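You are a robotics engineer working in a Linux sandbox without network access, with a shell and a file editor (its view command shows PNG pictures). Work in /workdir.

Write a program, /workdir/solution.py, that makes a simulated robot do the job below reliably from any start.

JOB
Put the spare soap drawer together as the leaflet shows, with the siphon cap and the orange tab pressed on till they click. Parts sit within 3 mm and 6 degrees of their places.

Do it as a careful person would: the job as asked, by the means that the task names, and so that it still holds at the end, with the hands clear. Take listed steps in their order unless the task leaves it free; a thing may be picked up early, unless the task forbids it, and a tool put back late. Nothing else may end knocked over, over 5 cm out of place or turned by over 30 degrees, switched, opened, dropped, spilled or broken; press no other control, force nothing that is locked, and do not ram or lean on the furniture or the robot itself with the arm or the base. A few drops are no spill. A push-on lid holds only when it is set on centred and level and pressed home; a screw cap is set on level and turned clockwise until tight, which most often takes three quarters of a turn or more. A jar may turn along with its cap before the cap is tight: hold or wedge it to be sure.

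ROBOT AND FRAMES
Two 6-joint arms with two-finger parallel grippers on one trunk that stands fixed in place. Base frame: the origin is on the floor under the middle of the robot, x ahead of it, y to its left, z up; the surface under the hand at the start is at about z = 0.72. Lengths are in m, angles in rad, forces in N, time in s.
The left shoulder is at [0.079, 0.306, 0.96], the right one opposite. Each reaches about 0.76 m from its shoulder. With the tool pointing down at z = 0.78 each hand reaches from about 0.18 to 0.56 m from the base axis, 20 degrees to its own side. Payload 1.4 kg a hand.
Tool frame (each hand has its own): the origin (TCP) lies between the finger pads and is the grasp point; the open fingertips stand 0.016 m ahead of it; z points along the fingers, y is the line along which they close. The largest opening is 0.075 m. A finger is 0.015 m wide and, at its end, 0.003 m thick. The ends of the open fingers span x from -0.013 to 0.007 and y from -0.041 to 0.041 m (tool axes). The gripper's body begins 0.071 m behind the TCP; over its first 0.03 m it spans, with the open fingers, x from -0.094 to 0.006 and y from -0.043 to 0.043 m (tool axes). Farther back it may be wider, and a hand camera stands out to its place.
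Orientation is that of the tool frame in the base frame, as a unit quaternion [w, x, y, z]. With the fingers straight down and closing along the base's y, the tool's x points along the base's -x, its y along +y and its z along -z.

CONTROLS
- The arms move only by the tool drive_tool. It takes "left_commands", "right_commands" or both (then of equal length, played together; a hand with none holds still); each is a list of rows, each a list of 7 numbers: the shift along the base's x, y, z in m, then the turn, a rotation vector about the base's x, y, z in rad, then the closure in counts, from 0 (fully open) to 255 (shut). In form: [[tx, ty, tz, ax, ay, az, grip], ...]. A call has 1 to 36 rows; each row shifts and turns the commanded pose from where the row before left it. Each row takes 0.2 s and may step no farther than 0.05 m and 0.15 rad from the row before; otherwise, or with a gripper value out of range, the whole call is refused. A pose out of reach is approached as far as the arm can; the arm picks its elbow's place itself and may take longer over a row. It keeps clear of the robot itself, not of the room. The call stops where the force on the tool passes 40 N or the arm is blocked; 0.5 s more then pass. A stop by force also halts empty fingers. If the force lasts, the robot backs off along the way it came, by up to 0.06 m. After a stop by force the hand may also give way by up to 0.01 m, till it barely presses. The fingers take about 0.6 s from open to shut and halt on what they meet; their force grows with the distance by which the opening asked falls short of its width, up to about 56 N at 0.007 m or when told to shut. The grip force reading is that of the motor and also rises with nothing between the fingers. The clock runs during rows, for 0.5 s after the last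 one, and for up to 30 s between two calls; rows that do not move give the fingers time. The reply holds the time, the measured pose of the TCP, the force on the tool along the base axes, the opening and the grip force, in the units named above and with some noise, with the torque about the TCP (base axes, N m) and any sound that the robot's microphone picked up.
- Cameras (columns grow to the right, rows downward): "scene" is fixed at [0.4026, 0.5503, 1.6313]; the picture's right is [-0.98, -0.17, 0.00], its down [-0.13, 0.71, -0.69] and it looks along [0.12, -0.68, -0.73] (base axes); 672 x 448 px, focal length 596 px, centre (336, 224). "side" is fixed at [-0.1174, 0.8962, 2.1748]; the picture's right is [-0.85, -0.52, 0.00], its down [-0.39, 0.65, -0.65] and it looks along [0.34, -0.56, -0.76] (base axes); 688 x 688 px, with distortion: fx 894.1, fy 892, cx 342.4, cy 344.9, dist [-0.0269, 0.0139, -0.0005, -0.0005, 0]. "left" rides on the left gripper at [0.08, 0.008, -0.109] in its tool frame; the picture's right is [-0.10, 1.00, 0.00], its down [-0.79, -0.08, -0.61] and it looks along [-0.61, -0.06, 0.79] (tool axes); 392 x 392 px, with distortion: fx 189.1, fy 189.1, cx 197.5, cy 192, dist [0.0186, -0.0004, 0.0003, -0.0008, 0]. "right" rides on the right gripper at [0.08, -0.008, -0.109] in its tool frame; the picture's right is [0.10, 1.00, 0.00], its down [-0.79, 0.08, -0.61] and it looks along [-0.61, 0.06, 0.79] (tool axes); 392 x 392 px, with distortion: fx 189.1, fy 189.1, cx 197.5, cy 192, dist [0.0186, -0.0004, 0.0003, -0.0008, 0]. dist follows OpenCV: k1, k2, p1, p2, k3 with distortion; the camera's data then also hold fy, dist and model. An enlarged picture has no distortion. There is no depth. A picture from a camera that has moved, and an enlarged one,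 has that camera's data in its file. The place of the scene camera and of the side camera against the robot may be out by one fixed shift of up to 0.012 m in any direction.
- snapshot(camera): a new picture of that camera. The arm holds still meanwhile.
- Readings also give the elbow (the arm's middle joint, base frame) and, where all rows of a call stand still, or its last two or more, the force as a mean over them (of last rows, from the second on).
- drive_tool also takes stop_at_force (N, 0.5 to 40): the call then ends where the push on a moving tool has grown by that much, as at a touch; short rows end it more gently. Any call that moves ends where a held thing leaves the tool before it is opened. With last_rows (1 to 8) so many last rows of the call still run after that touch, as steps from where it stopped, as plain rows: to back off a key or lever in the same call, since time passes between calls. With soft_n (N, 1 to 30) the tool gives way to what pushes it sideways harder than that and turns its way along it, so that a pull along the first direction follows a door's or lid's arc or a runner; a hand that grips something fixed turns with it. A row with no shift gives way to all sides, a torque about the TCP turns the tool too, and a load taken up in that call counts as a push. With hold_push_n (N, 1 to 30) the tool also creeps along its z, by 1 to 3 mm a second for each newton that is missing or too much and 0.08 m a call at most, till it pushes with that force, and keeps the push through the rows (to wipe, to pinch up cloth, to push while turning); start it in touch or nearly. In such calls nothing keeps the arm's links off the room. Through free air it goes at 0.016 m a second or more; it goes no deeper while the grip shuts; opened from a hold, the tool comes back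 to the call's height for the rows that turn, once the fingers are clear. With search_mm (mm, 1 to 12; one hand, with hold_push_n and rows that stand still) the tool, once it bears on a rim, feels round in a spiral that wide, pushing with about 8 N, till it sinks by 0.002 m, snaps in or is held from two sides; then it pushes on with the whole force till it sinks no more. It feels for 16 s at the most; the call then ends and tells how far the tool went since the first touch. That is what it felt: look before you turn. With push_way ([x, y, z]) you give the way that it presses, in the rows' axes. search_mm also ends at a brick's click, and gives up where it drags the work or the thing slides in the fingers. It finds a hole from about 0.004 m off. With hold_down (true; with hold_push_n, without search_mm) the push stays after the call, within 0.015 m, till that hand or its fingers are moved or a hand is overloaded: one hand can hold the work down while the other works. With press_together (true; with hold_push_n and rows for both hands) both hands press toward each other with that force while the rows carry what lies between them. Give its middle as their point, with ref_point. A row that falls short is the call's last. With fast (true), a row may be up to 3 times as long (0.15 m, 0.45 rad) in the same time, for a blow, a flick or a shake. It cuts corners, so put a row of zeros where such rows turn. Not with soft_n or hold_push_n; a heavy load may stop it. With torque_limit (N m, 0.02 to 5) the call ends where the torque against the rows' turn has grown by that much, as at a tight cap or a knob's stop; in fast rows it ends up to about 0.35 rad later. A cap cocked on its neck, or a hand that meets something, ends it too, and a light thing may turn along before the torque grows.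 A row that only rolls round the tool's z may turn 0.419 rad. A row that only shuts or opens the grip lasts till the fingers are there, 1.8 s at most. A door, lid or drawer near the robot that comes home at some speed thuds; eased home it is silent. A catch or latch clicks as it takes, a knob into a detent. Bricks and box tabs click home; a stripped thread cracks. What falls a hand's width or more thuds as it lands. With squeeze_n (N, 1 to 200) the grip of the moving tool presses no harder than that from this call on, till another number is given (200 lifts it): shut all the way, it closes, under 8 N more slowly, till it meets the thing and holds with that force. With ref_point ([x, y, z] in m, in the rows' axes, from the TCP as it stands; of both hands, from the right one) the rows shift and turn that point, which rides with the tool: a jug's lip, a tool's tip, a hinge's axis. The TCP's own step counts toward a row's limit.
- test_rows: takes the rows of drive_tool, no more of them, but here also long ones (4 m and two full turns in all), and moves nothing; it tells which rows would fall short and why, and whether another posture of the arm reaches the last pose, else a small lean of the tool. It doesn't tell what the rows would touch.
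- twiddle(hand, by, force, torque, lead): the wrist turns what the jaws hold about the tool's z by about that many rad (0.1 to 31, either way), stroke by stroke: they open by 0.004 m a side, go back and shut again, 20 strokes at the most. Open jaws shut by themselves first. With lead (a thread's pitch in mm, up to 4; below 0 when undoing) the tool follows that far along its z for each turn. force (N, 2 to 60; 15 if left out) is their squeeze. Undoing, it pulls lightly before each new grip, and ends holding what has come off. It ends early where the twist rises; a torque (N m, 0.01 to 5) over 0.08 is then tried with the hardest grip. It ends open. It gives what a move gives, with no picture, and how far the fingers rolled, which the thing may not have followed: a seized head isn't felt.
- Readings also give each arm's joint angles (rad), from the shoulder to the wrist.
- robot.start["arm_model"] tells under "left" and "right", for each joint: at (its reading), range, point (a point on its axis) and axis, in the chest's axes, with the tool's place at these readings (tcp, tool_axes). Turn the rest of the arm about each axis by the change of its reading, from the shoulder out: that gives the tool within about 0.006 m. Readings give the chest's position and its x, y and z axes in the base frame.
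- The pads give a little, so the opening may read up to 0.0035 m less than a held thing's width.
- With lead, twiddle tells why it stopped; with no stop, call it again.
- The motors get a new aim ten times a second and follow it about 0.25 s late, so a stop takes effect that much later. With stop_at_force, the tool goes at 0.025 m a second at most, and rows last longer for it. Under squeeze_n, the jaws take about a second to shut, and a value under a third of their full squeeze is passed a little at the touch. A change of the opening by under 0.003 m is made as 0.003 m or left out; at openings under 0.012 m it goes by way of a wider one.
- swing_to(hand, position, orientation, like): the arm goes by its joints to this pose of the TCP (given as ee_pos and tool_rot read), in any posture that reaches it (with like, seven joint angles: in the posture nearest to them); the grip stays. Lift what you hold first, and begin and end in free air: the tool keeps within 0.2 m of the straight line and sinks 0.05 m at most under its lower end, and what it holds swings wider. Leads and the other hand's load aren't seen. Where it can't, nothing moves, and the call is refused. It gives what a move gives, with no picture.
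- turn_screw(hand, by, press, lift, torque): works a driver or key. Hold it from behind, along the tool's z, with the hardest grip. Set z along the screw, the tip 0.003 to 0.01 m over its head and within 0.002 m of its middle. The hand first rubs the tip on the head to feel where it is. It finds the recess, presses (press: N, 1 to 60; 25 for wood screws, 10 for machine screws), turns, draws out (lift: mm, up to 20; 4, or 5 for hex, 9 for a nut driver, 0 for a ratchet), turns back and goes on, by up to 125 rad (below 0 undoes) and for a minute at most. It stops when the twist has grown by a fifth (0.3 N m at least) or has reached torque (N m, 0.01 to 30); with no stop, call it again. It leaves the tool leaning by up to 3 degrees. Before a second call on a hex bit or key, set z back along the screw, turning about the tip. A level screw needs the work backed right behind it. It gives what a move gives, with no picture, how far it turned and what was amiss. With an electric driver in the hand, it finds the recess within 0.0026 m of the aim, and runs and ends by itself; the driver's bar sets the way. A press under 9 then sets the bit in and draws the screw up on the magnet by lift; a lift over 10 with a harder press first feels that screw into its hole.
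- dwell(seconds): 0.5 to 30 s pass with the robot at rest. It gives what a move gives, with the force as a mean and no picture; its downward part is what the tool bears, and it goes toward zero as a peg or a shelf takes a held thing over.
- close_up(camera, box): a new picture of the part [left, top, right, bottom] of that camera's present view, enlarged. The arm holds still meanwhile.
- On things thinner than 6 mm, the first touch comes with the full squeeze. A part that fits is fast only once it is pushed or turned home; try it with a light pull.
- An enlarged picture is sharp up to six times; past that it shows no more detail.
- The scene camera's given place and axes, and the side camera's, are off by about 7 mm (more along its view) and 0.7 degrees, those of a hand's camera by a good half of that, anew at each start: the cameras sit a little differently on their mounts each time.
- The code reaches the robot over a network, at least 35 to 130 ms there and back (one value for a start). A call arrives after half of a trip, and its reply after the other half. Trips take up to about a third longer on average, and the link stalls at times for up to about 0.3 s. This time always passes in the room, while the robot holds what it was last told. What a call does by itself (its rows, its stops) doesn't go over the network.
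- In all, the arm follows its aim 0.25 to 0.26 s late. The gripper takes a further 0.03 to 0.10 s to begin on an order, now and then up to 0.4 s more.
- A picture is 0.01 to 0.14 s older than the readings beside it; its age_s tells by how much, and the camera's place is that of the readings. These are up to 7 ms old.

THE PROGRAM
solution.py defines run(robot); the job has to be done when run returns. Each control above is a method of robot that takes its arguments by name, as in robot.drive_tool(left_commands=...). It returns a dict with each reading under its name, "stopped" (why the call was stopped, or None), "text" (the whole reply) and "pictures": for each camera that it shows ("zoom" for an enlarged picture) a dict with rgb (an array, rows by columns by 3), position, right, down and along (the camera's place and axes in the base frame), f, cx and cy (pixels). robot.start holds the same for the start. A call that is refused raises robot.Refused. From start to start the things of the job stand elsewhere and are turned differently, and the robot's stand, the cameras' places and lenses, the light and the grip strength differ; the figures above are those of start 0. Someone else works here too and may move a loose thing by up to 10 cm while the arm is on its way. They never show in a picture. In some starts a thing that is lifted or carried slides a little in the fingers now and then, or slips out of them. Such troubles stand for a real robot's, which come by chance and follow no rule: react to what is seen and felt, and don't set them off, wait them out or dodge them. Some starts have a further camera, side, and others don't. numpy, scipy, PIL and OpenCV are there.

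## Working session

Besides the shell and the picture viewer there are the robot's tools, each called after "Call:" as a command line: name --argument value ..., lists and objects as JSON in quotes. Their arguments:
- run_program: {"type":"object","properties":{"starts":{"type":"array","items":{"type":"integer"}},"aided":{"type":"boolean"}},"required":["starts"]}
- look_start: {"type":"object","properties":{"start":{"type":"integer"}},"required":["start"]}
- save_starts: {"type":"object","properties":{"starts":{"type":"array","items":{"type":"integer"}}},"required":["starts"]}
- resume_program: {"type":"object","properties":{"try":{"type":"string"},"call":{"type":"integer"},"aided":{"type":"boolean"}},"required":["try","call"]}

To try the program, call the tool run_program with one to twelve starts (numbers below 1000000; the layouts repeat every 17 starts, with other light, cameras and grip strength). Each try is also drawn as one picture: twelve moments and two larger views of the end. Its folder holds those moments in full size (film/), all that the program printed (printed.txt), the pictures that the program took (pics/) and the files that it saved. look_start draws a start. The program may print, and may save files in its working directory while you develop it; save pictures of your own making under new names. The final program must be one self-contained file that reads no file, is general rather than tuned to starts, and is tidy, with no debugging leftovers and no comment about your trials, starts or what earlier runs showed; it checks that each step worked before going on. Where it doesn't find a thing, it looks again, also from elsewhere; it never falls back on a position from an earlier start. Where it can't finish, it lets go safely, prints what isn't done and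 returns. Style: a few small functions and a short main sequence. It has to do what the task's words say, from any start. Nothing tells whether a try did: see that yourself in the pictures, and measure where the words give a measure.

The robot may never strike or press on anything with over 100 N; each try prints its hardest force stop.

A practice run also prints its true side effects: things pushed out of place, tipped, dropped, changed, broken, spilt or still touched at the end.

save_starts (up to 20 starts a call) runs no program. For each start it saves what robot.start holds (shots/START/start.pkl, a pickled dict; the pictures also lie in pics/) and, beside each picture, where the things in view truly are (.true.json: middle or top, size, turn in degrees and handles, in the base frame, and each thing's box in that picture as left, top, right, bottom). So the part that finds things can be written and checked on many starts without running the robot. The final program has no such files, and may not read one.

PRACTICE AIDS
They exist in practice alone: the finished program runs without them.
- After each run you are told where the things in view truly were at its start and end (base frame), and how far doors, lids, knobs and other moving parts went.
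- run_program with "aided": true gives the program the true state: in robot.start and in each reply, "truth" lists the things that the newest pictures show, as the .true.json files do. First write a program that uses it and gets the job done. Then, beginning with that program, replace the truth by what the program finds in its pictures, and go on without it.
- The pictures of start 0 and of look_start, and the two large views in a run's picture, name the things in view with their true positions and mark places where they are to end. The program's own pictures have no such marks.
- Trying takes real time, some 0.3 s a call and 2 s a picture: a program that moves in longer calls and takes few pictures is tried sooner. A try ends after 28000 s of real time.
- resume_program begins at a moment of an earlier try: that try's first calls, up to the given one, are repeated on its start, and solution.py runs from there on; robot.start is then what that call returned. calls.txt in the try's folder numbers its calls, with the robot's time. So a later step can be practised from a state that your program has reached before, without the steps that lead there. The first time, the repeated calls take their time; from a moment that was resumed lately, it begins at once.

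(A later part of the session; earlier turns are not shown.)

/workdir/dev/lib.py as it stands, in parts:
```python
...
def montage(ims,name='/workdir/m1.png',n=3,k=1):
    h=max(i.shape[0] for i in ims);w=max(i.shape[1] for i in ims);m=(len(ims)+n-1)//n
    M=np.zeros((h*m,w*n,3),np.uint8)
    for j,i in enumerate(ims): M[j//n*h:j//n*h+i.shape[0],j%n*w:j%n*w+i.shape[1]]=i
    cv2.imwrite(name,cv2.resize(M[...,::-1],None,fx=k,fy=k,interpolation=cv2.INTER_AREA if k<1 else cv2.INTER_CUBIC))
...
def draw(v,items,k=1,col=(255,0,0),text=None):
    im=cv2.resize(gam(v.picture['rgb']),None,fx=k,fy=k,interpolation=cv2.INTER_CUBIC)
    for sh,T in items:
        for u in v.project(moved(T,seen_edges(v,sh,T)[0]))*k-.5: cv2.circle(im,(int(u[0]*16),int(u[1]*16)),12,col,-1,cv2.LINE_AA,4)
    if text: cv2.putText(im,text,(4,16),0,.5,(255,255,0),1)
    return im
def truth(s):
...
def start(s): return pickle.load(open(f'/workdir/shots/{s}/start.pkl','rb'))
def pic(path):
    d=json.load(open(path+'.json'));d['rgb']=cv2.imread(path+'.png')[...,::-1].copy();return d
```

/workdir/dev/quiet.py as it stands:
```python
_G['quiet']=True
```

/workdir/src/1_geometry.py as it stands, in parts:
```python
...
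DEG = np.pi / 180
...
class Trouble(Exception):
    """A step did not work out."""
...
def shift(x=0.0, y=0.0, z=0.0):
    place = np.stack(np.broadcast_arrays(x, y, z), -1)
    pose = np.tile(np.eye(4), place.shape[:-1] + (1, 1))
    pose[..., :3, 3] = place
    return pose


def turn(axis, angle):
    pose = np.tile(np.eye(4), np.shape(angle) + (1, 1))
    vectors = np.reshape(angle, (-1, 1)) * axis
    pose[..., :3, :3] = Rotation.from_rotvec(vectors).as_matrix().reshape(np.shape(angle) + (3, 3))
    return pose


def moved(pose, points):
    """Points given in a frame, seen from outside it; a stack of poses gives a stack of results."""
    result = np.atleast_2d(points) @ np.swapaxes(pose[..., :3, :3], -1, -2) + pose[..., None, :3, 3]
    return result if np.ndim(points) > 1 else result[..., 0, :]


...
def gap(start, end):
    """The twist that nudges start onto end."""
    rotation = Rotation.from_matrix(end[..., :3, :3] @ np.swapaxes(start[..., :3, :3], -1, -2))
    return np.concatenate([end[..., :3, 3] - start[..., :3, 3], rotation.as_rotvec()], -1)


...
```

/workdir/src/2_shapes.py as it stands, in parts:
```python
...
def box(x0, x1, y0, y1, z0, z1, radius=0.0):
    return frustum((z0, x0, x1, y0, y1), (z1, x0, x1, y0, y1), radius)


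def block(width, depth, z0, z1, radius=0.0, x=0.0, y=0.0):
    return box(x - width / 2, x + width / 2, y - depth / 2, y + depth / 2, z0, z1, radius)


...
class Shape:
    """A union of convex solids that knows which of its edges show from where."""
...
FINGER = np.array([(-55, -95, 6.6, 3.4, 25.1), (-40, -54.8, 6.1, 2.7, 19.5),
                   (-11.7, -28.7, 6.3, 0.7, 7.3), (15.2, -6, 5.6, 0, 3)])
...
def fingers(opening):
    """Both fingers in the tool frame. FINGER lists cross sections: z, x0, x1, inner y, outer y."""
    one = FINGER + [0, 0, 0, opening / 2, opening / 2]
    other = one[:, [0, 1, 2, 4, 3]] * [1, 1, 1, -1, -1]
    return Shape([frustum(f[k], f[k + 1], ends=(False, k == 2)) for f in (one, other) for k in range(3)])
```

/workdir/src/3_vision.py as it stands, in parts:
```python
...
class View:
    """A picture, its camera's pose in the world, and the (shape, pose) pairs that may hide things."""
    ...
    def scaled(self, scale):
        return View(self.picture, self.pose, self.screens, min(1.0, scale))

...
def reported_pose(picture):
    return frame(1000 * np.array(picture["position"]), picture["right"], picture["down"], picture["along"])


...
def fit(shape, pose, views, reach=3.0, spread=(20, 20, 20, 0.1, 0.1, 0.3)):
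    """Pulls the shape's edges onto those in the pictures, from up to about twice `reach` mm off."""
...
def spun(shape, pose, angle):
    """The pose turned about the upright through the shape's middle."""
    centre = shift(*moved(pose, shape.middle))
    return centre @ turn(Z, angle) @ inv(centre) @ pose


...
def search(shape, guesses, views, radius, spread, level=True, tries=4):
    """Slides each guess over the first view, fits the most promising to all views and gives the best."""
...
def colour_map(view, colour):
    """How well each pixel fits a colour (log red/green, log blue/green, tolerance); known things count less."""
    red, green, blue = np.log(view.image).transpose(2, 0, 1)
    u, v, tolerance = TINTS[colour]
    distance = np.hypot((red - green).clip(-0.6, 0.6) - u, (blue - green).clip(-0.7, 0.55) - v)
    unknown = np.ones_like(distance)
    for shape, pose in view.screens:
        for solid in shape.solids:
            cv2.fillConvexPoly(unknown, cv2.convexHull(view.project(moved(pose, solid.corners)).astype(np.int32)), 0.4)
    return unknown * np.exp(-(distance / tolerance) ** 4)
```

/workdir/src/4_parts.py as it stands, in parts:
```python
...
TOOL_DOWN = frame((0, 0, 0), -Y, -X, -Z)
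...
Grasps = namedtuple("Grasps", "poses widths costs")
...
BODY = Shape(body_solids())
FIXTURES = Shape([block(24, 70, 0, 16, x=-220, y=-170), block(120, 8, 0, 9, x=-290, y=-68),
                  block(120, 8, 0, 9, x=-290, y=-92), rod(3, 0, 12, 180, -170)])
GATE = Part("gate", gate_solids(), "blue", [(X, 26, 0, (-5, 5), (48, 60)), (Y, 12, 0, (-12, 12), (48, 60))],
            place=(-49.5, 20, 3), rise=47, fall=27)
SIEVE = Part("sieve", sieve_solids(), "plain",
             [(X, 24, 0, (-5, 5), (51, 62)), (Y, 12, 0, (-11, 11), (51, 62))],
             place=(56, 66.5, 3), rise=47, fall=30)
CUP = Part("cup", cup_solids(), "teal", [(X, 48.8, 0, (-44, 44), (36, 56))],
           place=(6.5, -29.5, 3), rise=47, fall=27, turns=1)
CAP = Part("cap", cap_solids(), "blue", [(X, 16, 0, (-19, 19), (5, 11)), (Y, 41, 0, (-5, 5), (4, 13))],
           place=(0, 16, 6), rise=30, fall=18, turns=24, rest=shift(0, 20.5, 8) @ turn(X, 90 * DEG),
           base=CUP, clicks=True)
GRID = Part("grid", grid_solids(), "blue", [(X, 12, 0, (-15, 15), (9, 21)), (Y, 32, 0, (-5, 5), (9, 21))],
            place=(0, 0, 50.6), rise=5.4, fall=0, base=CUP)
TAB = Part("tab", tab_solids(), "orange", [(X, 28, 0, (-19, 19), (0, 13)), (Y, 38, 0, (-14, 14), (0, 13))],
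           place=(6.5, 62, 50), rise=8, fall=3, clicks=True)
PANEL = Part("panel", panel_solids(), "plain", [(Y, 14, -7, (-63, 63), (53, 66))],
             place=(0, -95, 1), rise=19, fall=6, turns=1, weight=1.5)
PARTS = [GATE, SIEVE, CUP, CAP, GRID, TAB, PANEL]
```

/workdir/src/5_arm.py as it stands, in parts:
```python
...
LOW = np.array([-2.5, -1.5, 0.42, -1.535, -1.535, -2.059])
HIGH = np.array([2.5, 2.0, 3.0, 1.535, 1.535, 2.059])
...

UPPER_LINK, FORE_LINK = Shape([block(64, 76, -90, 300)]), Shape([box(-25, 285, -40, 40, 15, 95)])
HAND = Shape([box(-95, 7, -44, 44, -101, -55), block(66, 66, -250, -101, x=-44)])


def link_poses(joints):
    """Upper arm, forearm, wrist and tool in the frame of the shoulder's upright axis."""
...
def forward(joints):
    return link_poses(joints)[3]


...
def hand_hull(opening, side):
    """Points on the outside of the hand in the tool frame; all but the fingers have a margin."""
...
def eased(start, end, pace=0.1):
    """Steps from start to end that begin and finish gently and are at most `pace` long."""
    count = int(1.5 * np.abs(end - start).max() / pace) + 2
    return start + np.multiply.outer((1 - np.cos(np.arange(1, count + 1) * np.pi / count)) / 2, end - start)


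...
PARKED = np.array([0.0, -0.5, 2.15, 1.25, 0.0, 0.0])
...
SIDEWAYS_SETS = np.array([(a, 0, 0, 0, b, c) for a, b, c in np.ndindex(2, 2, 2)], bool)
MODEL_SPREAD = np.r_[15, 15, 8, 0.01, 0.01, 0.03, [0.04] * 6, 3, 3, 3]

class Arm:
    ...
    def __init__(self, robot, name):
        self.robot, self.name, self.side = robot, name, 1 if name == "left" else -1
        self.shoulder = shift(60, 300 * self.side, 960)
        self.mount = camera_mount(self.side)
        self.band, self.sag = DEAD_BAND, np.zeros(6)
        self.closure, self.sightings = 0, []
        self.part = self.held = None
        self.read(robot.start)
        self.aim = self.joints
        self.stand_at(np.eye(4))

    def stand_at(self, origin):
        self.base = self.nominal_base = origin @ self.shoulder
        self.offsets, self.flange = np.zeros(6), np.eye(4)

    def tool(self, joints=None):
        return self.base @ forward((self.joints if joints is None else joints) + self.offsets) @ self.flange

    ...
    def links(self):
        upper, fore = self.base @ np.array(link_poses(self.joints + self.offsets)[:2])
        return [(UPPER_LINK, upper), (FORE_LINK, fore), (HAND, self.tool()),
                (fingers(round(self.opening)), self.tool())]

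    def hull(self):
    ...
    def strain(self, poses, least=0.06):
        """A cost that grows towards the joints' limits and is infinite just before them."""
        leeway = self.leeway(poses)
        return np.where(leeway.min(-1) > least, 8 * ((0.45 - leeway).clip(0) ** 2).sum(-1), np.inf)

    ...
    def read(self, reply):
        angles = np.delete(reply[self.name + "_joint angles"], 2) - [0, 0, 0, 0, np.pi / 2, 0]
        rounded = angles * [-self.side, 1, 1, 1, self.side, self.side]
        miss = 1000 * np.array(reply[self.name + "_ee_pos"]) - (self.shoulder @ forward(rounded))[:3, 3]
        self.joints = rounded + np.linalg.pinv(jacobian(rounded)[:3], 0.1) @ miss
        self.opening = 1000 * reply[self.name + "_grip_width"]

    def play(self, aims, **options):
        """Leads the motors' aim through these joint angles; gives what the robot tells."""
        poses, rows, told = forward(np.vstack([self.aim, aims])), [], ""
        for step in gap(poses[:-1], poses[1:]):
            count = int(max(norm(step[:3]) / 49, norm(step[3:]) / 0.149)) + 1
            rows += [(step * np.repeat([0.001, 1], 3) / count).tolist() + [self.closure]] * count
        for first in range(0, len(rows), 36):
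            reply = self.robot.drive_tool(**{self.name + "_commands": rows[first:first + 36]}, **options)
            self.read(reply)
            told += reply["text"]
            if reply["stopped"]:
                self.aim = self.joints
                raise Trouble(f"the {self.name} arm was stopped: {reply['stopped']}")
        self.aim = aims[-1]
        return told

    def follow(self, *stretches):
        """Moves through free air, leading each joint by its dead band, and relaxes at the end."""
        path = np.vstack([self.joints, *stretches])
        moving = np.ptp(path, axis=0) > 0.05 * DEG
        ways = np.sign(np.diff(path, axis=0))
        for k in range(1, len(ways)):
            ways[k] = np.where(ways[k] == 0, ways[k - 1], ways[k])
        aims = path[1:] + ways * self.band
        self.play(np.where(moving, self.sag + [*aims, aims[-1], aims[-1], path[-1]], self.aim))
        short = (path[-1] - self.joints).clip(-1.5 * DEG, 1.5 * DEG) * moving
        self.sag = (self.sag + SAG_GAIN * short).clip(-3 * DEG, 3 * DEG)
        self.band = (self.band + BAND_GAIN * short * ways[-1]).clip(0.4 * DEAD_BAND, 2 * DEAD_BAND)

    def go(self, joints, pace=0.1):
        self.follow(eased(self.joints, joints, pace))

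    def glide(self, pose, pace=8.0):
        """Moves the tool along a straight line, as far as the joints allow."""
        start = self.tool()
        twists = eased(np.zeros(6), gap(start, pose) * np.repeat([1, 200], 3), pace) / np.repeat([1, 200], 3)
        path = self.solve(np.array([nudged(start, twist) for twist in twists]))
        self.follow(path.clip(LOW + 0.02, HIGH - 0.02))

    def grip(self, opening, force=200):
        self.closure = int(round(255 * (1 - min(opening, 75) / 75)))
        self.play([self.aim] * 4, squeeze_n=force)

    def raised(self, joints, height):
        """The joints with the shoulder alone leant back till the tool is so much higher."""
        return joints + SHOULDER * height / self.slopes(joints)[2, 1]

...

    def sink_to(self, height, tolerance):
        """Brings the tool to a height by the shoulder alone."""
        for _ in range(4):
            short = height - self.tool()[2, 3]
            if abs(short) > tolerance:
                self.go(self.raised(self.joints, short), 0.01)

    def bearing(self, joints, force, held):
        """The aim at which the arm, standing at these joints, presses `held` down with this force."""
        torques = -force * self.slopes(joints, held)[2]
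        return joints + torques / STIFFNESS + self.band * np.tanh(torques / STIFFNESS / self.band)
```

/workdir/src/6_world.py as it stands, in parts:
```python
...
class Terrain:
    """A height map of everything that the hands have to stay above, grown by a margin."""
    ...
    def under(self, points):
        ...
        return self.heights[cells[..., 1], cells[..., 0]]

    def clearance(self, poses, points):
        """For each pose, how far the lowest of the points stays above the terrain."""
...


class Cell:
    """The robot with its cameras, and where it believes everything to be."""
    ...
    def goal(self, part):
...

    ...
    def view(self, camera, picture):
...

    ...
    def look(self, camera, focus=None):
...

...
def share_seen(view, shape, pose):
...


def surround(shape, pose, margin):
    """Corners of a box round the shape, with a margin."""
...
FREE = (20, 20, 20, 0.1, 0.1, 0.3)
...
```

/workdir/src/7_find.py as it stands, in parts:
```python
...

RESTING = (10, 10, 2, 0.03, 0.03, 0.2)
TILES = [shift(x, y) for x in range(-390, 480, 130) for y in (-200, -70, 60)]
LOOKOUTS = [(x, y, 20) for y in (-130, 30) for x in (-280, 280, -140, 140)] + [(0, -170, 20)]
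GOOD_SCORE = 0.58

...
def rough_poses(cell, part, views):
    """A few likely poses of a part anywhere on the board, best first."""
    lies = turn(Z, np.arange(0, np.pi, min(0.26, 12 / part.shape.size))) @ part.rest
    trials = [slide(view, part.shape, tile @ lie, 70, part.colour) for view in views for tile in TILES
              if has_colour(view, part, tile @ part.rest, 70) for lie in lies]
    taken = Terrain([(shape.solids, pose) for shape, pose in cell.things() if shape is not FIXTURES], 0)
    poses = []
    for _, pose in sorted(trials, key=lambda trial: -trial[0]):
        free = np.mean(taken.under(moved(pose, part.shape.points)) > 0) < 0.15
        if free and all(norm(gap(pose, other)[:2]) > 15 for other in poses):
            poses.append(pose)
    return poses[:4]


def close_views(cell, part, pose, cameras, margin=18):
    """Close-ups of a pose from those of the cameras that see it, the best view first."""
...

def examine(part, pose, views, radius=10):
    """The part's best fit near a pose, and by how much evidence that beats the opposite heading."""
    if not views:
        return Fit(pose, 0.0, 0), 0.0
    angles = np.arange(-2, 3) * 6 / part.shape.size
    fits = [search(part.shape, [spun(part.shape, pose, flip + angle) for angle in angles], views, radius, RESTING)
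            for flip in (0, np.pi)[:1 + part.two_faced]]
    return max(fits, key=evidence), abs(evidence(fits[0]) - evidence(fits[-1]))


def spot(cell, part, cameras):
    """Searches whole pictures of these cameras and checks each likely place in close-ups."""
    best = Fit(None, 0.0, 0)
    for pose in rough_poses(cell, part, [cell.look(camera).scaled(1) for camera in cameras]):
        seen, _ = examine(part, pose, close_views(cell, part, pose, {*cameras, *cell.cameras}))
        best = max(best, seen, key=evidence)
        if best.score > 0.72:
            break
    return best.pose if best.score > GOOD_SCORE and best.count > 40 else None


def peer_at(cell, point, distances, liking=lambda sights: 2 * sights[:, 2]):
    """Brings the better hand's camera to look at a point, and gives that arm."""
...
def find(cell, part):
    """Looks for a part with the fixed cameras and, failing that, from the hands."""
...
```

```bash
cd /workdir
for s in 0 1 2 3 4 5 6 7 8; do echo "start $s $(tail -1 runs/017_start$s/log.txt)"; awk '/^\[/{sc=sc" "$6} /^==/{print $0" |"sc; sc=""}' runs/017_start$s/log.txt | cut -c1-150; done
```

```text
start 0 real 320 s, 44 calls
== gate (array([-219.84, -169.92,   29.42]), 'err', array([-0.85,  1.74, -0.58]), np.float64(0.3)) | 0.80 0.86 0.78 0.86 0.40 0.42 0.61 0.32
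== sieve (array([-216.35,  -39.99,   31.99]), 'err', array([-1.16,  1.48,  0.99]), np.float64(-0.5)) | 0.89
== cup (array([300.06, -13.21,  27.96]), 'err', array([-0.06, -2.45, -0.04]), np.float64(-0.5)) | 0.88 0.88
== cap (array([197.04, -23.62,   7.89]), 'err', array([-0.01, -1.37, -0.11]), np.float64(4.7)) | 0.76 0.94
== grid (array([ 328.63, -148.22,   13.33]), 'err', array([-0.58, -2.55,  2.33]), np.float64(179.4)) | 0.88
== tab (array([141.26, -80.1 ,   7.44]), 'err', array([-0.19, -0.89,  0.44]), np.float64(-0.2)) | 0.82
== panel (array([-127.64, -256.96,   34.43]), 'err', array([ 216.46, -236.02,    0.43]), np.float64(-85.0)) | 0.42 0.53 0.48 0.52 0.44 0.50 0.62 0.57
start 1 real 296 s, 40 calls
== gate MISSING | 0.73 0.80 0.67 0.80 0.40 0.31 0.31 0.40
== sieve (array([-135.28,  -81.17,   32.05]), np.float64(64.6)) | 0.83
== cup (array([ 111.23, -173.21,   28.36]), np.float64(15.2)) | 0.88 0.86
== cap (array([  14.62, -243.61,    7.38]), np.float64(-96.0)) | 0.75 0.57
== grid (array([ 384.02, -177.11,   13.61]), np.float64(139.7)) | 0.86
== tab (array([ 294.03, -204.04,    3.49]), np.float64(124.7)) | 0.78
== panel (array([-111.55, -197.16,   36.34]), np.float64(15.7)) | 0.81 0.45
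start 2 real 365 s, 54 calls
== gate (array([-220.07, -169.89,   30.42]), 'err', array([ 0.7 , -0.66,  0.42]), np.float64(-0.0)) | 0.82 0.85 0.78 0.84 0.70 0.38 0.39 0.33
== sieve (array([-314.64,   15.93,   31.89]), 'err', array([-0.55, -1.46,  0.89]), np.float64(179.7)) | 0.80
== cup (array([214.82, -10.99,  27.52]), 'err', array([ 0.72,  0.37, -0.48]), np.float64(179.9)) | 0.87 0.84
== cap (array([159.35, -84.85,   7.26]), 'err', array([ 2.32, -0.26, -0.74]), np.float64(10.4)) | 0.41 0.46 0.49 0.44 0.45 0.49 0.75 0.92
== grid (array([ 398.15, -126.15,   13.22]), 'err', array([1.69, 0.53, 2.22]), np.float64(0.3)) | 0.85
== tab (array([ 147.45, -220.48,    8.63]), 'err', array([-0.4 ,  0.36,  1.63]), np.float64(180.2)) | 0.70 0.48 0.51
== panel MISSING | 0.44 0.43 0.41 0.45 0.37 0.27 0.38 0.36
start 3 real 314 s, 40 calls
== gate (array([-219.96, -170.17,   30.34]), 'err', array([ 0.23, -0.46,  0.34]), np.float64(-0.1)) | 0.88 0.90 0.87 0.89 0.30 0.34 0.31 0.69
== sieve (array([-330.27, -229.22,   31.71]), 'err', array([ 0.12, -1.19,  0.71]), np.float64(180.1)) | 0.82
== cup (array([158.11, -98.91,  27.92]), 'err', array([ 0.1 ,  0.5 , -0.08]), np.float64(0.4)) | 0.92 0.89
== cap (array([370.86, -98.83,   8.01]), 'err', array([0.56, 0.68, 0.01]), np.float64(-10.8)) | 0.73 0.89
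== grid (array([ 334.28, -214.22,    9.95]), 'err', array([1.06, 0.52, 2.95]), np.float64(0.3)) | 0.85
== tab (array([  86.04, -195.08,    7.35]), 'err', array([ 0.12, -0.32,  0.35]), np.float64(180.2)) | 0.83
== panel (array([-253.76,  -36.74,   34.69]), 'err', array([-0.54, -0.94,  0.69]), np.float64(-0.1)) | 0.86 0.47
start 4 real 308 s, 40 calls
== gate MISSING | 0.88 0.90 0.87 0.87 0.29 0.26 0.26 0.30
== sieve (array([-301.87, -210.28,   31.58]), 'err', array([ 1.42, -2.16,  0.58]), np.float64(0.6)) | 0.84
== cup (array([404.29, -55.83,  28.03]), 'err', array([0.38, 2.07, 0.03]), np.float64(-0.1)) | 0.87 0.89
== cap (array([293.76,   1.42,   8.  ]), 'err', array([0.14, 1.35, 0.  ]), np.float64(-2.3)) | 0.89 0.79
== grid (array([ 386.28, -169.89,   13.6 ]), 'err', array([1.5 , 2.42, 2.6 ]), np.float64(180.4)) | 0.85
== tab (array([154.02, -34.98,   7.56]), 'err', array([0.67, 0.44, 0.56]), np.float64(0.9)) | 0.80
== panel (array([-237.92,   12.44,   34.45]), 'err', array([-0.24, -1.92,  0.45]), np.float64(0.4)) | 0.85 0.44
start 5 real 269 s, 39 calls
== gate MISSING | 0.84 0.91 0.79 0.87 0.29 0.42 0.29 0.26
== sieve (array([ -95.03, -149.97,   31.49]), np.float64(22.9)) | 0.84
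== cup (array([ -25.84, -218.96,   27.84]), np.float64(-91.9)) | 0.89 0.90
== cap (array([248.49,  15.27,   8.34]), np.float64(127.8)) | 0.72 0.84
== grid (array([ 340.96, -213.07,   13.94]), np.float64(51.3)) | 0.85
== tab (array([115.4 , -83.73,   6.2 ]), np.float64(141.5)) | 0.92
== panel (array([-290.16,  -69.99,   34.45]), np.float64(-0.0)) | 0.88 0.45
start 6 real 347 s, 44 calls
== gate (array([-220.32, -169.97,   29.81]), 'err', array([ 0.7 , -0.77, -0.19]), np.float64(2.2)) | 0.85 0.87 0.85 0.89 0.76
== sieve (array([-149.93,   -7.99,   31.34]), 'err', array([ 0.29, -0.62,  0.34]), np.float64(-0.1)) | 0.86
== cup (array([355.51, -53.01,  27.17]), 'err', array([ 1.14,  2.21, -0.83]), np.float64(0.9)) | 0.90 0.88
== cap (array([  99.29, -142.52,    8.21]), 'err', array([0.13, 0.46, 0.21]), np.float64(-87.6)) | 0.48 0.61 0.46 0.53 0.92 0.92
== grid (array([ 371.55, -220.21,   12.33]), 'err', array([3.65, 2.61, 1.33]), np.float64(180.1)) | 0.89
== tab MISSING | 0.47
== panel MISSING | 0.38 0.28 0.37 0.39 0.40 0.26 0.39 0.36
start 7 real 327 s, 43 calls
== gate (array([-220.07, -169.85,   30.15]), 'err', array([-1.48,  2.07,  0.15]), np.float64(0.1)) | 0.86 0.87 0.83 0.88 0.30 0.70 0.26 0.36
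== sieve (array([ -95.08, -151.  ,   31.66]), 'err', array([-1.12,  1.17,  0.66]), np.float64(-0.3)) | 0.21 0.87
== cup (array([ 353.36, -155.09,   27.02]), 'err', array([-0.18, -2.91, -0.98]), np.float64(-0.5)) | 0.89 0.89
== cap (array([  95.4 , -186.54,    7.74]), 'err', array([ 79.51, -31.14,  -0.26]), np.float64(-72.5)) | 0.46 0.64 0.50 0.53 0.51 0.66 0.49 0.53
== grid (array([ 103.33, -198.01,   13.4 ]), 'err', array([-1.02, -0.25,  2.4 ]), np.float64(179.2)) | 0.90
== tab (array([258.03, -66.99,   6.74]), 'err', array([ 0.04, -1.83, -0.26]), np.float64(-0.6)) | 0.77
== panel (array([-202.16,   -0.08,   34.94]), 'err', array([-0.45,  1.38,  0.94]), np.float64(-0.9)) | 0.40 0.43 0.49 0.30 0.25 0.80
start 8 real 337 s, 48 calls
== gate MISSING | 0.82 0.87 0.85 0.88 0.42 0.41 0.42 0.33
== sieve (array([-336.22,   -2.81,   31.55]), np.float64(133.3)) | 0.84
== cup (array([ 248.98, -141.43,   28.31]), np.float64(-147.7)) | 0.88 0.90
== cap MISSING | 0.48 0.42 0.49 0.47 0.53 0.49 0.47 0.47
== grid (array([281.76, -36.69,  12.67]), np.float64(80.6)) | 0.90
== tab (array([  24.66, -183.75,    6.48]), np.float64(74.8)) | 0.80
== panel (array([-208.25,   19.28,   34.57]), np.float64(-88.0)) | 0.39 0.37 0.43 0.75
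```

```bash
cd /workdir && cp runs/017_start4/f005.jpg /tmp/a1.jpg; python3 - <<'E'
import cv2,numpy as np
L=[cv2.imread(f'/workdir/runs/017_start{s}/f{n:03d}.jpg') for s,n in((4,5),(0,7),(1,5),(3,8))]
L=[i[:448,:672] for i in L]
L=[np.pad(i,((0,448-i.shape[0]),(0,672-i.shape[1]),(0,0))) for i in L]
cv2.imwrite('/workdir/m1.png',cv2.resize(np.vstack([np.hstack(L[:2]),np.hstack(L[2:])]),None,fx=.75,fy=.75,interpolation=3))
E
grep -h "#[5-8] " runs/017_start{4,1}/log.txt
```

```text
[10] #5 examine search gate 0.29 267 [ 12.4 -16.6   1.2  -2.2  -1.3  12.1]
[12] #6 examine search gate 0.26 287 [-12.2   6.7  -0.3  -0.2  -0.9  10.6]
[14] #7 examine search gate 0.26 331 [-3.3 -4.3  1.   1.7 -0.2 -1.2]
[16] #8 examine search gate 0.30 331 [-13.2   6.6   1.1  -0.6  -0.2   2.1]
[10] #5 examine search gate 0.40 328 [-1.8 -2.  -1.   0.9 -0.5  8.6]
[12] #6 examine search gate 0.31 329 [-0.7  2.4  0.4 -0.1  0.5 -0.4]
[14] #7 examine search gate 0.31 318 [ 7.7  8.6 -0.2  0.2 -0.6 15.1]
[16] #8 examine search gate 0.40 328 [-10.6 -12.1   0.3   1.3  -0.9   8.6]
```

View /workdir/m1.png

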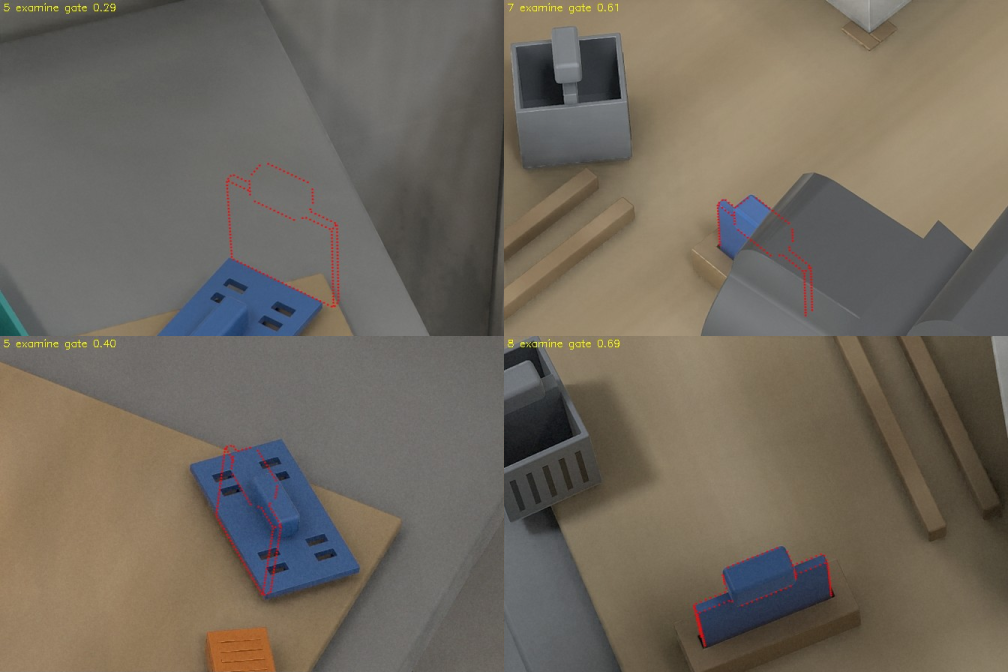

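```bash
cd /workdir && cat > /tmp/a.py <<'E'
exec(open('/workdir/dev/lib.py').read())
class R: start=start(0)
d='/workdir/runs/017_start0/pics/';fs=sorted(f[:-4] for f in glob.glob(d+'*.png'));print([f[-9:] for f in fs[4:12]])
B=truth(0)[0];cell=Cell(R)
p=pic([f for f in fs if f.endswith('side')][1]);C=inv(B)@reported_pose(p);r=search(BODY,[np.eye(4)],[View(p,C)],40,FREE,level=False);C=inv(r.pose)@C
items=[]
for a in cell.arms: a.stand_at(inv(B));a.joints=PARKED;items+=a.links()
im1=draw(View(p,C),items)
p=pic([f for f in fs if f.endswith('scene')][1]);C=inv(B)@reported_pose(p);r=search(BODY,[np.eye(4)],[View(p,C)],40,FREE,level=False);C=inv(r.pose)@C
im2=draw(View(p,C),items)
montage([im1,im2],n=2,k=.85)
E
python3 /tmp/a.py
```

```text
['004_scene', '/005_zoom', '/006_side', '/007_zoom', '009_scene', '/010_side', '/011_zoom', '/012_zoom']
```

View /workdir/m1.png

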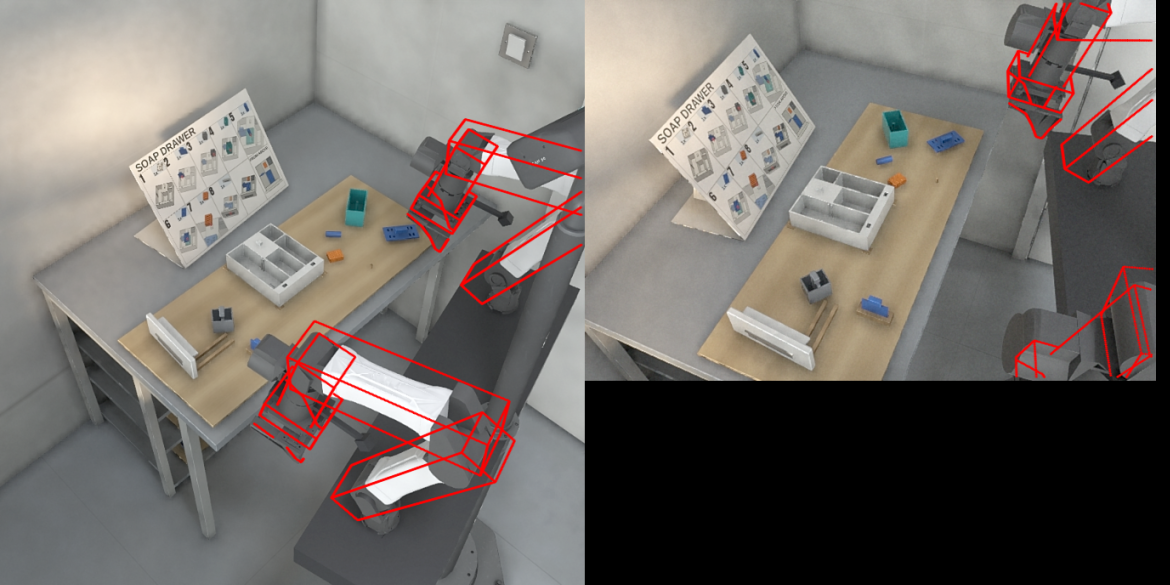

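```bash
cd /workdir && python3 - <<'E'
s=open('src/5_arm.py').read()
s=s.replace('''UPPER_LINK, FORE_LINK = Shape([block(64, 76, -90, 300)]), Shape([box(-25, 285, -40, 40, 15, 95)])
HAND = Shape([box(-95, 7, -44, 44, -101, -55), block(66, 66, -250, -101, x=-44)])
''','''LINKS = [Shape([block(76, 84, -50, 305)]), Shape([box(-40, 285, -44, 44, 10, 100)]),
         Shape([box(-38, 98, -38, 38, -112, 20)]),
         Shape([box(-97, 7, -44, 44, -101, -55), block(70, 70, -166, -101, x=-44)])]
''')
s=s.replace('''        upper, fore = self.base @ np.array(link_poses(self.joints + self.offsets)[:2])
        return [(UPPER_LINK, upper), (FORE_LINK, fore), (HAND, self.tool()),
                (fingers(round(self.opening)), self.tool())]
''','''        poses = [*(self.base @ np.array(link_poses(self.joints + self.offsets)[:3])), self.tool()]
        return [*zip(LINKS, poses), (fingers(round(self.opening)), self.tool())]
''')
s=s.replace('''        """Leads the motors' aim through these joint angles; gives what the robot tells."""
        poses, rows, told = forward(np.vstack([self.aim, aims])), [], ""''','''        """Leads the motors' aim through these joint angles."""
        poses, rows = forward(np.vstack([self.aim, aims])), []''')
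s=s.replace('''            told += reply["text"]
''','''            self.clicks += "click" in reply["text"]
''')
s=s.replace('''        self.aim = aims[-1]
        return told
''','''        self.aim = aims[-1]
''')
s=s.replace("self.closure, self.sightings = 0, []","self.closure, self.clicks, self.sightings = 0, 0, []")
s=s.replace('''    def follow(self, *stretches):
        """Moves through free air, leading each joint by its dead band, and relaxes at the end."""''','''    def follow(self, *stretches, free=True):
        """Leads each joint by its dead band and relaxes at the end; learns from moves in free air."""''')
s=s.replace("clip(-1.5 * DEG, 1.5 * DEG) * moving","clip(-1.5 * DEG, 1.5 * DEG) * moving * free")
s=s.replace("def glide(self, pose, pace=8.0):","def glide(self, pose, pace=8.0, free=True):")
s=s.replace("self.follow(path.clip(LOW + 0.02, HIGH - 0.02))","self.follow(path.clip(LOW + 0.02, HIGH - 0.02), free=free)")
s=s.replace('''    def sink_to(self, height, tolerance):
        """Brings the tool to a height by the shoulder alone."""
        for _ in range(4):
            short = height - self.tool()[2, 3]
            if abs(short) > tolerance:
                self.go(self.raised(self.joints, short), 0.01)
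''','''    def sink_to(self, height, tolerance):
        """Brings the tool to a height by the shoulder alone, leaning a little on whatever is in the way."""
        lead = 0
        for _ in range(3):
            short = height - self.tool()[2, 3]
            if abs(short) > tolerance:
                lead = lead if lead * short > 0 else 0
                self.follow(eased(self.joints, self.raised(self.joints, short + lead), 0.008), free=False)
                lead += 0.7 * np.clip(height - self.tool()[2, 3], -4, 4)
''')
s+='''
    def bear(self, force, held, wiggle=0.0):
        """Presses `held` down where it stands, wiggling if asked, and relaxes."""
        aim = self.sag + self.bearing(self.joints, force, held)
        rocking = wiggle * WIGGLE * np.sin(np.outer(np.arange(28 if wiggle else 4), WIGGLE_RATES))
        self.play([*eased(self.aim, aim, 0.05), *(aim + rocking), aim, aim])
        self.play(eased(self.aim, self.sag + self.joints, 0.08))
'''
s=s.replace("MODEL_SPREAD =","WIGGLE, WIGGLE_RATES = DEG * np.array([0.7, 0, 0, 1.4, 1.3, 1.8]), np.array([0.45, 0, 0, 0.7, 0.45, 0.9])\nMODEL_SPREAD =")
open('src/5_arm.py','w').write(s)

s=open('src/3_vision.py').read()
s=s.replace('''    for shape, pose in view.screens:
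        for solid in shape.solids:
            cv2.fill''','''    for shape, pose in view.screens:
        for solid in shape.solids * (shape is not FIXTURES):
            cv2.fill''')
open('src/3_vision.py','w').write(s)
s=open('src/4_parts.py').read()
s=s.replace("block(24, 70, 0, 16, x=-220, y=-170)","block(24, 70, 0, 19, x=-220, y=-170)")
open('src/4_parts.py','w').write(s)
s=open('src/7_find.py').read()
s=s.replace("GOOD_SCORE = 0.58","GOOD_SCORE = 0.64")
s=s.replace("np.arange(0, np.pi, min(0.26, 12 / part.shape.size))","np.arange(0, np.pi * (1 + (part is PANEL)), min(0.26, 12 / part.shape.size))")
s=s.replace("cell.look(camera).scaled(1)","cell.look(camera)")
s+='''

def check_heading(cell, part):
    """Looks at a part from close by until it is plain which way round it is."""
    for _ in range(4):
        pose = cell.poses[part]
        if part is CAP:
            arm = peer_at(cell, moved(pose, part.shape.middle), (170, 330), lambda s: -4 * abs(s @ pose[:3, 2]))
        else:
            arm = peer_at(cell, moved(pose, part.shape.middle), (170, 330), lambda s: 4 * s[:, 2] + abs(s @ pose[:3, 0]))
        seen, margin = examine(part, pose, [cell.look(arm.name, surround(part.shape, pose, 20))], 15, AS_SEEN)
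        if seen.score < GOOD_SCORE:
            find(cell, part)
        elif margin > 6:
            cell.poses[part] = spun(part.shape, pose, np.pi * (norm(gap(pose, seen.pose)[3:]) > 1.5))
            return
    raise Trouble(f"it is not plain which way round the {part.name} is")


def audit(cell):
    """Finds again each loose part that is no longer where it was."""
    views = [cell.look(camera) for camera in cell.cameras]
    for part in SEARCH_ORDER:
        if part not in cell.poses or part not in cell.done and has_left(cell, part, views):
            find(cell, part)


def has_left(cell, part, views):
    pose = cell.poses[part]
    views = [view for view in views if share_seen(view, part.shape, pose) > 0.7]
    if not views or fit(part.shape, pose, views, 1.5, (1, 1, 1, 0.01, 0.01, 0.03)).score > GOOD_SCORE:
        return False
    seen, _ = examine(part, pose, close_views(cell, part, pose, cell.cameras))
    return seen.score < GOOD_SCORE or norm(gap(pose, seen.pose)[:2]) > 3
'''
s=s.replace("def examine(part, pose, views, radius=10):","def examine(part, pose, views, radius=10, spread=RESTING):")
s=s.replace("views, radius, RESTING)","views, radius, spread)")
s=s.replace("RESTING = (10, 10, 2, 0.03, 0.03, 0.2)","RESTING, AS_SEEN = (10, 10, 2, 0.03, 0.03, 0.2), (10, 10, 5, 0.04, 0.04, 0.2)\nSEARCH_ORDER = [GRID, GATE, CAP, CUP, TAB, PANEL, SIEVE]")
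open('src/7_find.py','w').write(s)
E
cat > src/8_plan.py <<'E'
# ---------------------------------------------------------------- planning

JAW_ROOM, RELEASE_ROOM = 16.0, 7.0
REGRASP_COST = 4.0
Step = namedtuple("Step", "arm grasp width spot cost")


def reach_costs(arm, terrain, tools, openings, lift, slack=0.0):
    """How awkward it is to put the tool at these poses and to lift it from there; inf where it cannot."""
    least = 0.08 - 0.02 * slack
    costs = np.maximum(arm.strain(tools, least), arm.strain(shift(z=lift) @ tools, least))
    openings = np.broadcast_to(openings, costs.shape)
    for opening in np.unique(openings):
        chosen = np.isfinite(costs) & (openings == opening)
        room = terrain.clearance(tools[chosen], hand_hull(round(opening), arm.side))
        costs[chosen] += np.where(room > 1.2 - slack, 3 / room.clip(1.2, 8) ** 1.5, np.inf)
    return costs + 0.5 * (1 + tools[..., 2, 2])


def seat_costs(arm, terrain, part, goal, grasps, slack=0.0):
    """The cost of ending each grasp with the part at its place, with the best heading and fall for it."""
    falls = np.linspace(0, part.fall + slack, 1 + int((part.fall + slack) / 3))
    targets = (shift(z=falls)[:, None] @ goal @ part.symmetries)[:, :, None]
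    costs = reach_costs(arm, terrain, targets @ grasps.poses, grasps.widths + RELEASE_ROOM, 0, slack)
    hovers = (shift(z=part.rise + 15) @ goal @ part.symmetries)[:, None] @ grasps.poses
    costs += falls[:, None, None] / 15 + arm.strain(hovers, 0.08 - 0.02 * slack) / 2
    costs = costs.reshape(-1, len(grasps.poses))
    fall, heading = np.divmod(costs.argmin(0), len(part.symmetries))
    return costs.min(0), part.symmetries[heading], falls[fall]


def pick_costs(arm, terrain, poses, grasps):
    """The cost of each grasp on a part standing at each of the poses."""
    return reach_costs(arm, terrain, poses[:, None] @ grasps.poses, grasps.widths + JAW_ROOM, 35) + grasps.costs


def some(grasps, chosen):
    return Grasps(*(field[chosen] for field in grasps))


@lru_cache(None)
def clear_grasps(part):
    """The grasps in which the hand keeps off the part itself."""
    alone, grasps = Terrain([(part.shape.solids, part.rest)]), part.grasps
    room = np.zeros(len(grasps.poses))
    for width in np.unique(grasps.widths):
        chosen = grasps.widths == width
        room[chosen] = alone.clearance(part.rest @ grasps.poses[chosen], hand_hull(round(width + JAW_ROOM), 0))
    return some(grasps, room > 1.2)


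def varied(grasps, costs):
    """The cheapest grasp of each kind of approach."""
    order = np.argsort(costs)[:np.isfinite(costs).sum()]
    kinds = np.round(grasps.poses[order, :3, 1:3] * 7).reshape(-1, 6)
    return order[np.unique(kinds, axis=0, return_index=True)[1]]


def free_spots(cell, part, count=400):
    """Poses in which the part can be set down on the board with room around it."""
    x, y, yaw = cell.rng.uniform([-400, -220, -np.pi], [400, 90, np.pi], (10 * count, 3)).T
    spots = shift(x, y) @ turn(Z, yaw) @ part.rest
    points = moved(spots, part.shape.points[::5])
    supported = cell.terrain(part, 0).under(points).min(1) == 0
    return spots[supported & (cell.terrain(part, 14).under(points).max(1) == 0)][:count]


def plan_step(cell, part):
    """The next pick and place: straight to the part's place or, where that is awkward, to a spot on the board."""
    terrain, grasps = cell.terrain(without=part), clear_grasps(part)
    picks = [pick_costs(arm, cell.terrain(), cell.poses[part][None], grasps)[0] for arm in cell.arms]
    seats = [seat_costs(arm, terrain, part, cell.goal(part), grasps)[0] for arm in cell.arms]
    steps = []
    for arm, pick, seat in zip(cell.arms, picks, seats):
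        k = np.argmin(pick + seat)
        steps.append(Step(arm, grasps.poses[k], grasps.widths[k], None, pick[k] + seat[k]))
    if min(step.cost for step in steps) > REGRASP_COST + 2 and part is not GATE:
        steps += detours(cell, part, terrain, grasps, picks, seats)
    best = min(steps, key=lambda step: step.cost)
    if best.cost == np.inf:
        raise Trouble(f"no hand gets at the {part.name}")
    return best


def detours(cell, part, terrain, grasps, picks, seats):
    """For each arm the best way of setting the part down so that it can be taken with a better grip."""
    spots = free_spots(cell, part)
    onward = 30 + norm(moved(inv(cell.origin), spots[:, :3, 3])[:, :2] - [400, 0], axis=1) / 20
    for arm, seat in zip(cell.arms, seats):
        chosen = varied(grasps, seat + grasps.costs)
        costs = pick_costs(arm, terrain, spots, some(grasps, chosen)) + seat[chosen]
        onward = np.minimum(onward, costs.min(1, initial=np.inf))
    for arm, pick in zip(cell.arms, picks):
        chosen = varied(grasps, pick)
        costs = pick[chosen] + pick_costs(arm, terrain, spots, some(grasps, chosen)) + onward[:, None]
        if costs.size:
            place, k = np.unravel_index(costs.argmin(), costs.shape)
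            yield Step(arm, grasps.poses[chosen[k]], grasps.widths[chosen[k]], spots[place], costs.min() + REGRASP_COST)


def plan_press(cell, part):
    """The arm and the tool pose with which shut fingers best bear on the middle of the part's top."""
    top = moved(cell.poses[part], [0, 0, part.shape.corners[:, 2].max()])
    heading, tilt, roll = cell.rng.uniform([-np.pi, 0, -np.pi], [np.pi, 80 * DEG, np.pi], (40000, 3)).T
    tools = shift(*top) @ turn(Z, heading) @ turn(X, tilt) @ turn(Z, roll) @ TOOL_DOWN @ shift(z=-FINGER[-1, 0])
    corners = moved(tools, [(x, y, FINGER[-1, 0]) for x in FINGER[-1, 1:3] for y in (-3, 3)])
    sunk = top[2] - corners[..., 2]
    weights = np.exp(2 * (sunk - sunk.max(1, keepdims=True)))[..., None]
    touch = (corners * weights).sum(1) / weights.sum(1)
    tools = shift(top[0] - touch[:, 0], top[1] - touch[:, 1], sunk.max(1)) @ tools
    terrain = cell.terrain(without=part)
    costs = np.array([reach_costs(arm, terrain, shift(z=-3) @ tools, 0, 25) for arm in cell.arms]) + tilt ** 2
    side, k = np.unravel_index(costs.argmin(), costs.shape)
    if costs.min() == np.inf:
        raise Trouble(f"no hand gets at the top of the {part.name}")
    return cell.arms[side], tools[k], inv(tools[k]) @ shift(*top)
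E
cat > /tmp/a.py <<'E'
exec(open('/workdir/dev/lib.py').read())
for s in map(int,sys.argv[1:]):
    class R: start=start(s)
    B,P,_=truth(s);cell=Cell(R);cell.origin=inv(B)
    for a in cell.arms: a.stand_at(inv(B))
    for p in PARTS:
        if p.name in P:
            T=P[p.name]
            if p is CAP: T=T@turn(Z,90*DEG);T=max([T@turn(Z,k*np.pi/2) for k in range(4)],key=lambda T:T[2,1])
            cell.poses[p]=T
    o=[];t=time.time()
    for p in PARTS:
        if p in cell.poses:
          try:
            d=''
            for k in range(4):
                st=plan_step(cell,p);tool=cell.poses[p]@st.grasp
                d+='%s%d'%(st.arm.name[0],np.arccos(-tool[2,2])/DEG)
                if st.spot is None: break
                cell.poses[p]=st.spot;d+='>'
            c,h,f=seat_costs(st.arm,cell.terrain(p),p,cell.goal(p),Grasps(st.grasp[None],np.array([st.width]),0))
            d+=' c%.1f f%d'%(st.cost,f[0])
          except Trouble as e: d+=' FAIL'
          o.append(p.name+':'+d)
        cell.poses[p]=cell.goal(p)
        if p.clicks:
            try: a,tool,_=plan_press(cell,p);o.append('P%s%d'%(a.name[0],np.arccos(-tool[2,2])/DEG))
            except Trouble: o.append('PFAIL')
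    print(s,*o,'%.0fs'%(time.time()-t),sep=' | ')
E
python3 /tmp/a.py 0 1 2 3 4 5 6 7 8 & python3 /tmp/a.py 9 10 11 12 13 14 15 16 > /tmp/o.txt; wait; cat /tmp/o.txt
```

```text
0 | gate:r65 c2.0 f0 | sieve:r45 c2.4 f0 | cup:r21 c1.9 f9 | cap:r5>r23 c4.2 f18 | Pr10 | grid:r17 c2.0 f0 | tab:r39 c2.3 f0 | Pr26 | panel:l69>r2 c1.5 f0 | 21s
1 | gate:l56 c2.7 f0 | sieve:l39>l39>l39>l56> c42.3 f0 | cup:r57 c2.1 f9 | cap:r33 c3.9 f15 | Pl38 | grid:r69 c2.3 f0 | tab:r0>r6>r6>r5> c41.8 f0 | Pl60 | panel:l69 c2.1 f0 | 19s
2 | gate:r45 c2.4 f0 | sieve:l63 c5.6 f24 | cup:r27 c1.9 f9 | cap:r0>r65 c5.7 f18 | Pr13 | grid:r24 c2.1 f0 | tab:r42 c2.6 f0 | Pr27 | panel:r69 c2.1 f0 | 20s
3 | gate:l29 c1.1 f0 | sieve:r50 c2.7 f0 | cup:r17 c2.1 f9 | cap:r20 c5.6 f18 | Pr8 | grid:r17 c2.0 f0 | tab:l69 c2.3 f3 | Pl22 | panel:l2 c1.5 f0 | 11s
4 | gate:l23 c1.1 f0 | sieve:l42 c4.3 f6 | cup:r51 c2.1 f9 | cap:r17>l78 c4.2 f18 | Pl4 | grid:r59 c2.4 f0 | tab:l33 c2.2 f0 | Pl17 | panel:l6 c1.5 f0 | 22s
5 | gate:l69 c3.7 f12 | sieve:r63 c5.3 f24 | cup:l65 c2.5 f9 | cap: FAIL | Pr38 | grid:r42 c2.4 f0 | tab:r32>l0>l0>l0> c39.3 f0 | Pr57 | panel:l65 c2.2 f0 | 16s
6 | gate:r53 c1.3 f0 | sieve:r45 c2.4 f0 | cup:r12 c1.8 f9 | cap:r23 c4.2 f18 | Pr3 | grid:r8 c1.8 f0 | tab:r41 c2.6 f0 | Pr16 | panel:l5 c4.7 f0 | 16s
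7 | gate:l45 c2.4 f0 | sieve:l59 c4.3 f15 | cup:r50 c2.1 f9 | cap:l3>r42 c4.1 f12 | Pl21 | grid:l33 c2.2 f0 | tab:r20>l50 c2.5 f3 | Pl36 | panel:l8 c5.0 f0 | 27s
8 | gate:r50 c2.6 f0 | sieve:l57>r45 c2.4 f0 | cup:r0>r32 c1.9 f9 | cap:r0>l42 c4.2 f12 | Pr17 | grid:r27 c2.2 f0 | tab:r48 c2.4 f0 | Pr34 | panel:l59>r15 c1.7 f0 | 29s
9 | gate:l29 c2.4 f0 | sieve:r45 c2.5 f0 | cup:r14>l27 c1.9 f9 | cap:l20>r42 c4.1 f12 | Pl14 | grid:r32 c2.2 f0 | tab:l47 c2.4 f0 | Pl32 | panel:l11 c1.7 f0 | 29s
10 | gate:l56 c2.3 f0 | sieve:l48 c3.2 f0 | cup:r0>r15 c1.8 f9 | cap:l0>r39 c4.2 f15 | Pr4 | grid:r15 c2.0 f0 | tab:r33 c2.2 f0 | Pr19 | panel:l3 c1.6 f0 | 28s
11 | gate:r65 c2.0 f0 | sieve:l69>r45 c2.4 f0 | cup:r23 c1.9 f9 | cap:r0>l20 c4.6 f18 | Pr12 | grid:r23 c2.1 f0 | tab:r42 c2.4 f0 | Pr29 | panel:r72 c2.9 f0 | 25s
12 | gate:l36 c1.2 f0 | sieve:l47 c2.1 f0 | cup:r14>l20 c1.9 f9 | cap:r20 c4.7 f18 | Pl9 | grid:r26 c2.1 f0 | tab:l48 c2.6 f0 | Pl23 | panel:l2 c1.5 f0 | 15s
13 | gate:r72 c3.6 f9 | sieve:r45 c2.5 f0 | cup:l59 c2.1 f9 | cap:l20>r42 c4.1 f12 | Pr20 | grid:r32 c2.2 f0 | tab:r50 c2.5 f3 | Pr36 | panel:l72 c2.8 f3 | 19s
14 | gate:r45 c2.4 f0 | sieve:r48 c2.7 f0 | cup:r32 c1.9 f9 | cap:r23>r24 c4.3 f18 | Pr20 | grid:r30 c2.2 f0 | tab:r45 c2.4 f3 | Pr36 | panel:r69 c2.4 f0 | 19s
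15 | gate:l15 c1.0 f0 | sieve:l48 c1.8 f0 | cup:r26 c1.9 f9 | cap:r20 c5.2 f18 | Pl3 | grid:r42 c2.5 f0 | tab:l41 c2.4 f0 | Pl15 | panel:l0 c1.4 f0 | 14s/tmp/a.py:18: RuntimeWarning: invalid value encountered in arccos
  d+='%s%d'%(st.arm.name[0],np.arccos(-tool[2,2])/DEG)
Traceback (most recent call last):
  File "/tmp/a.py", line 18, in <module>
    d+='%s%d'%(st.arm.name[0],np.arccos(-tool[2,2])/DEG)
       ~~~~~~^~~~~~~~~~~~~~~~~~~~~~~~~~~~~~~~~~~~~~~~~~~
ValueError: cannot convert float NaN to integer
```

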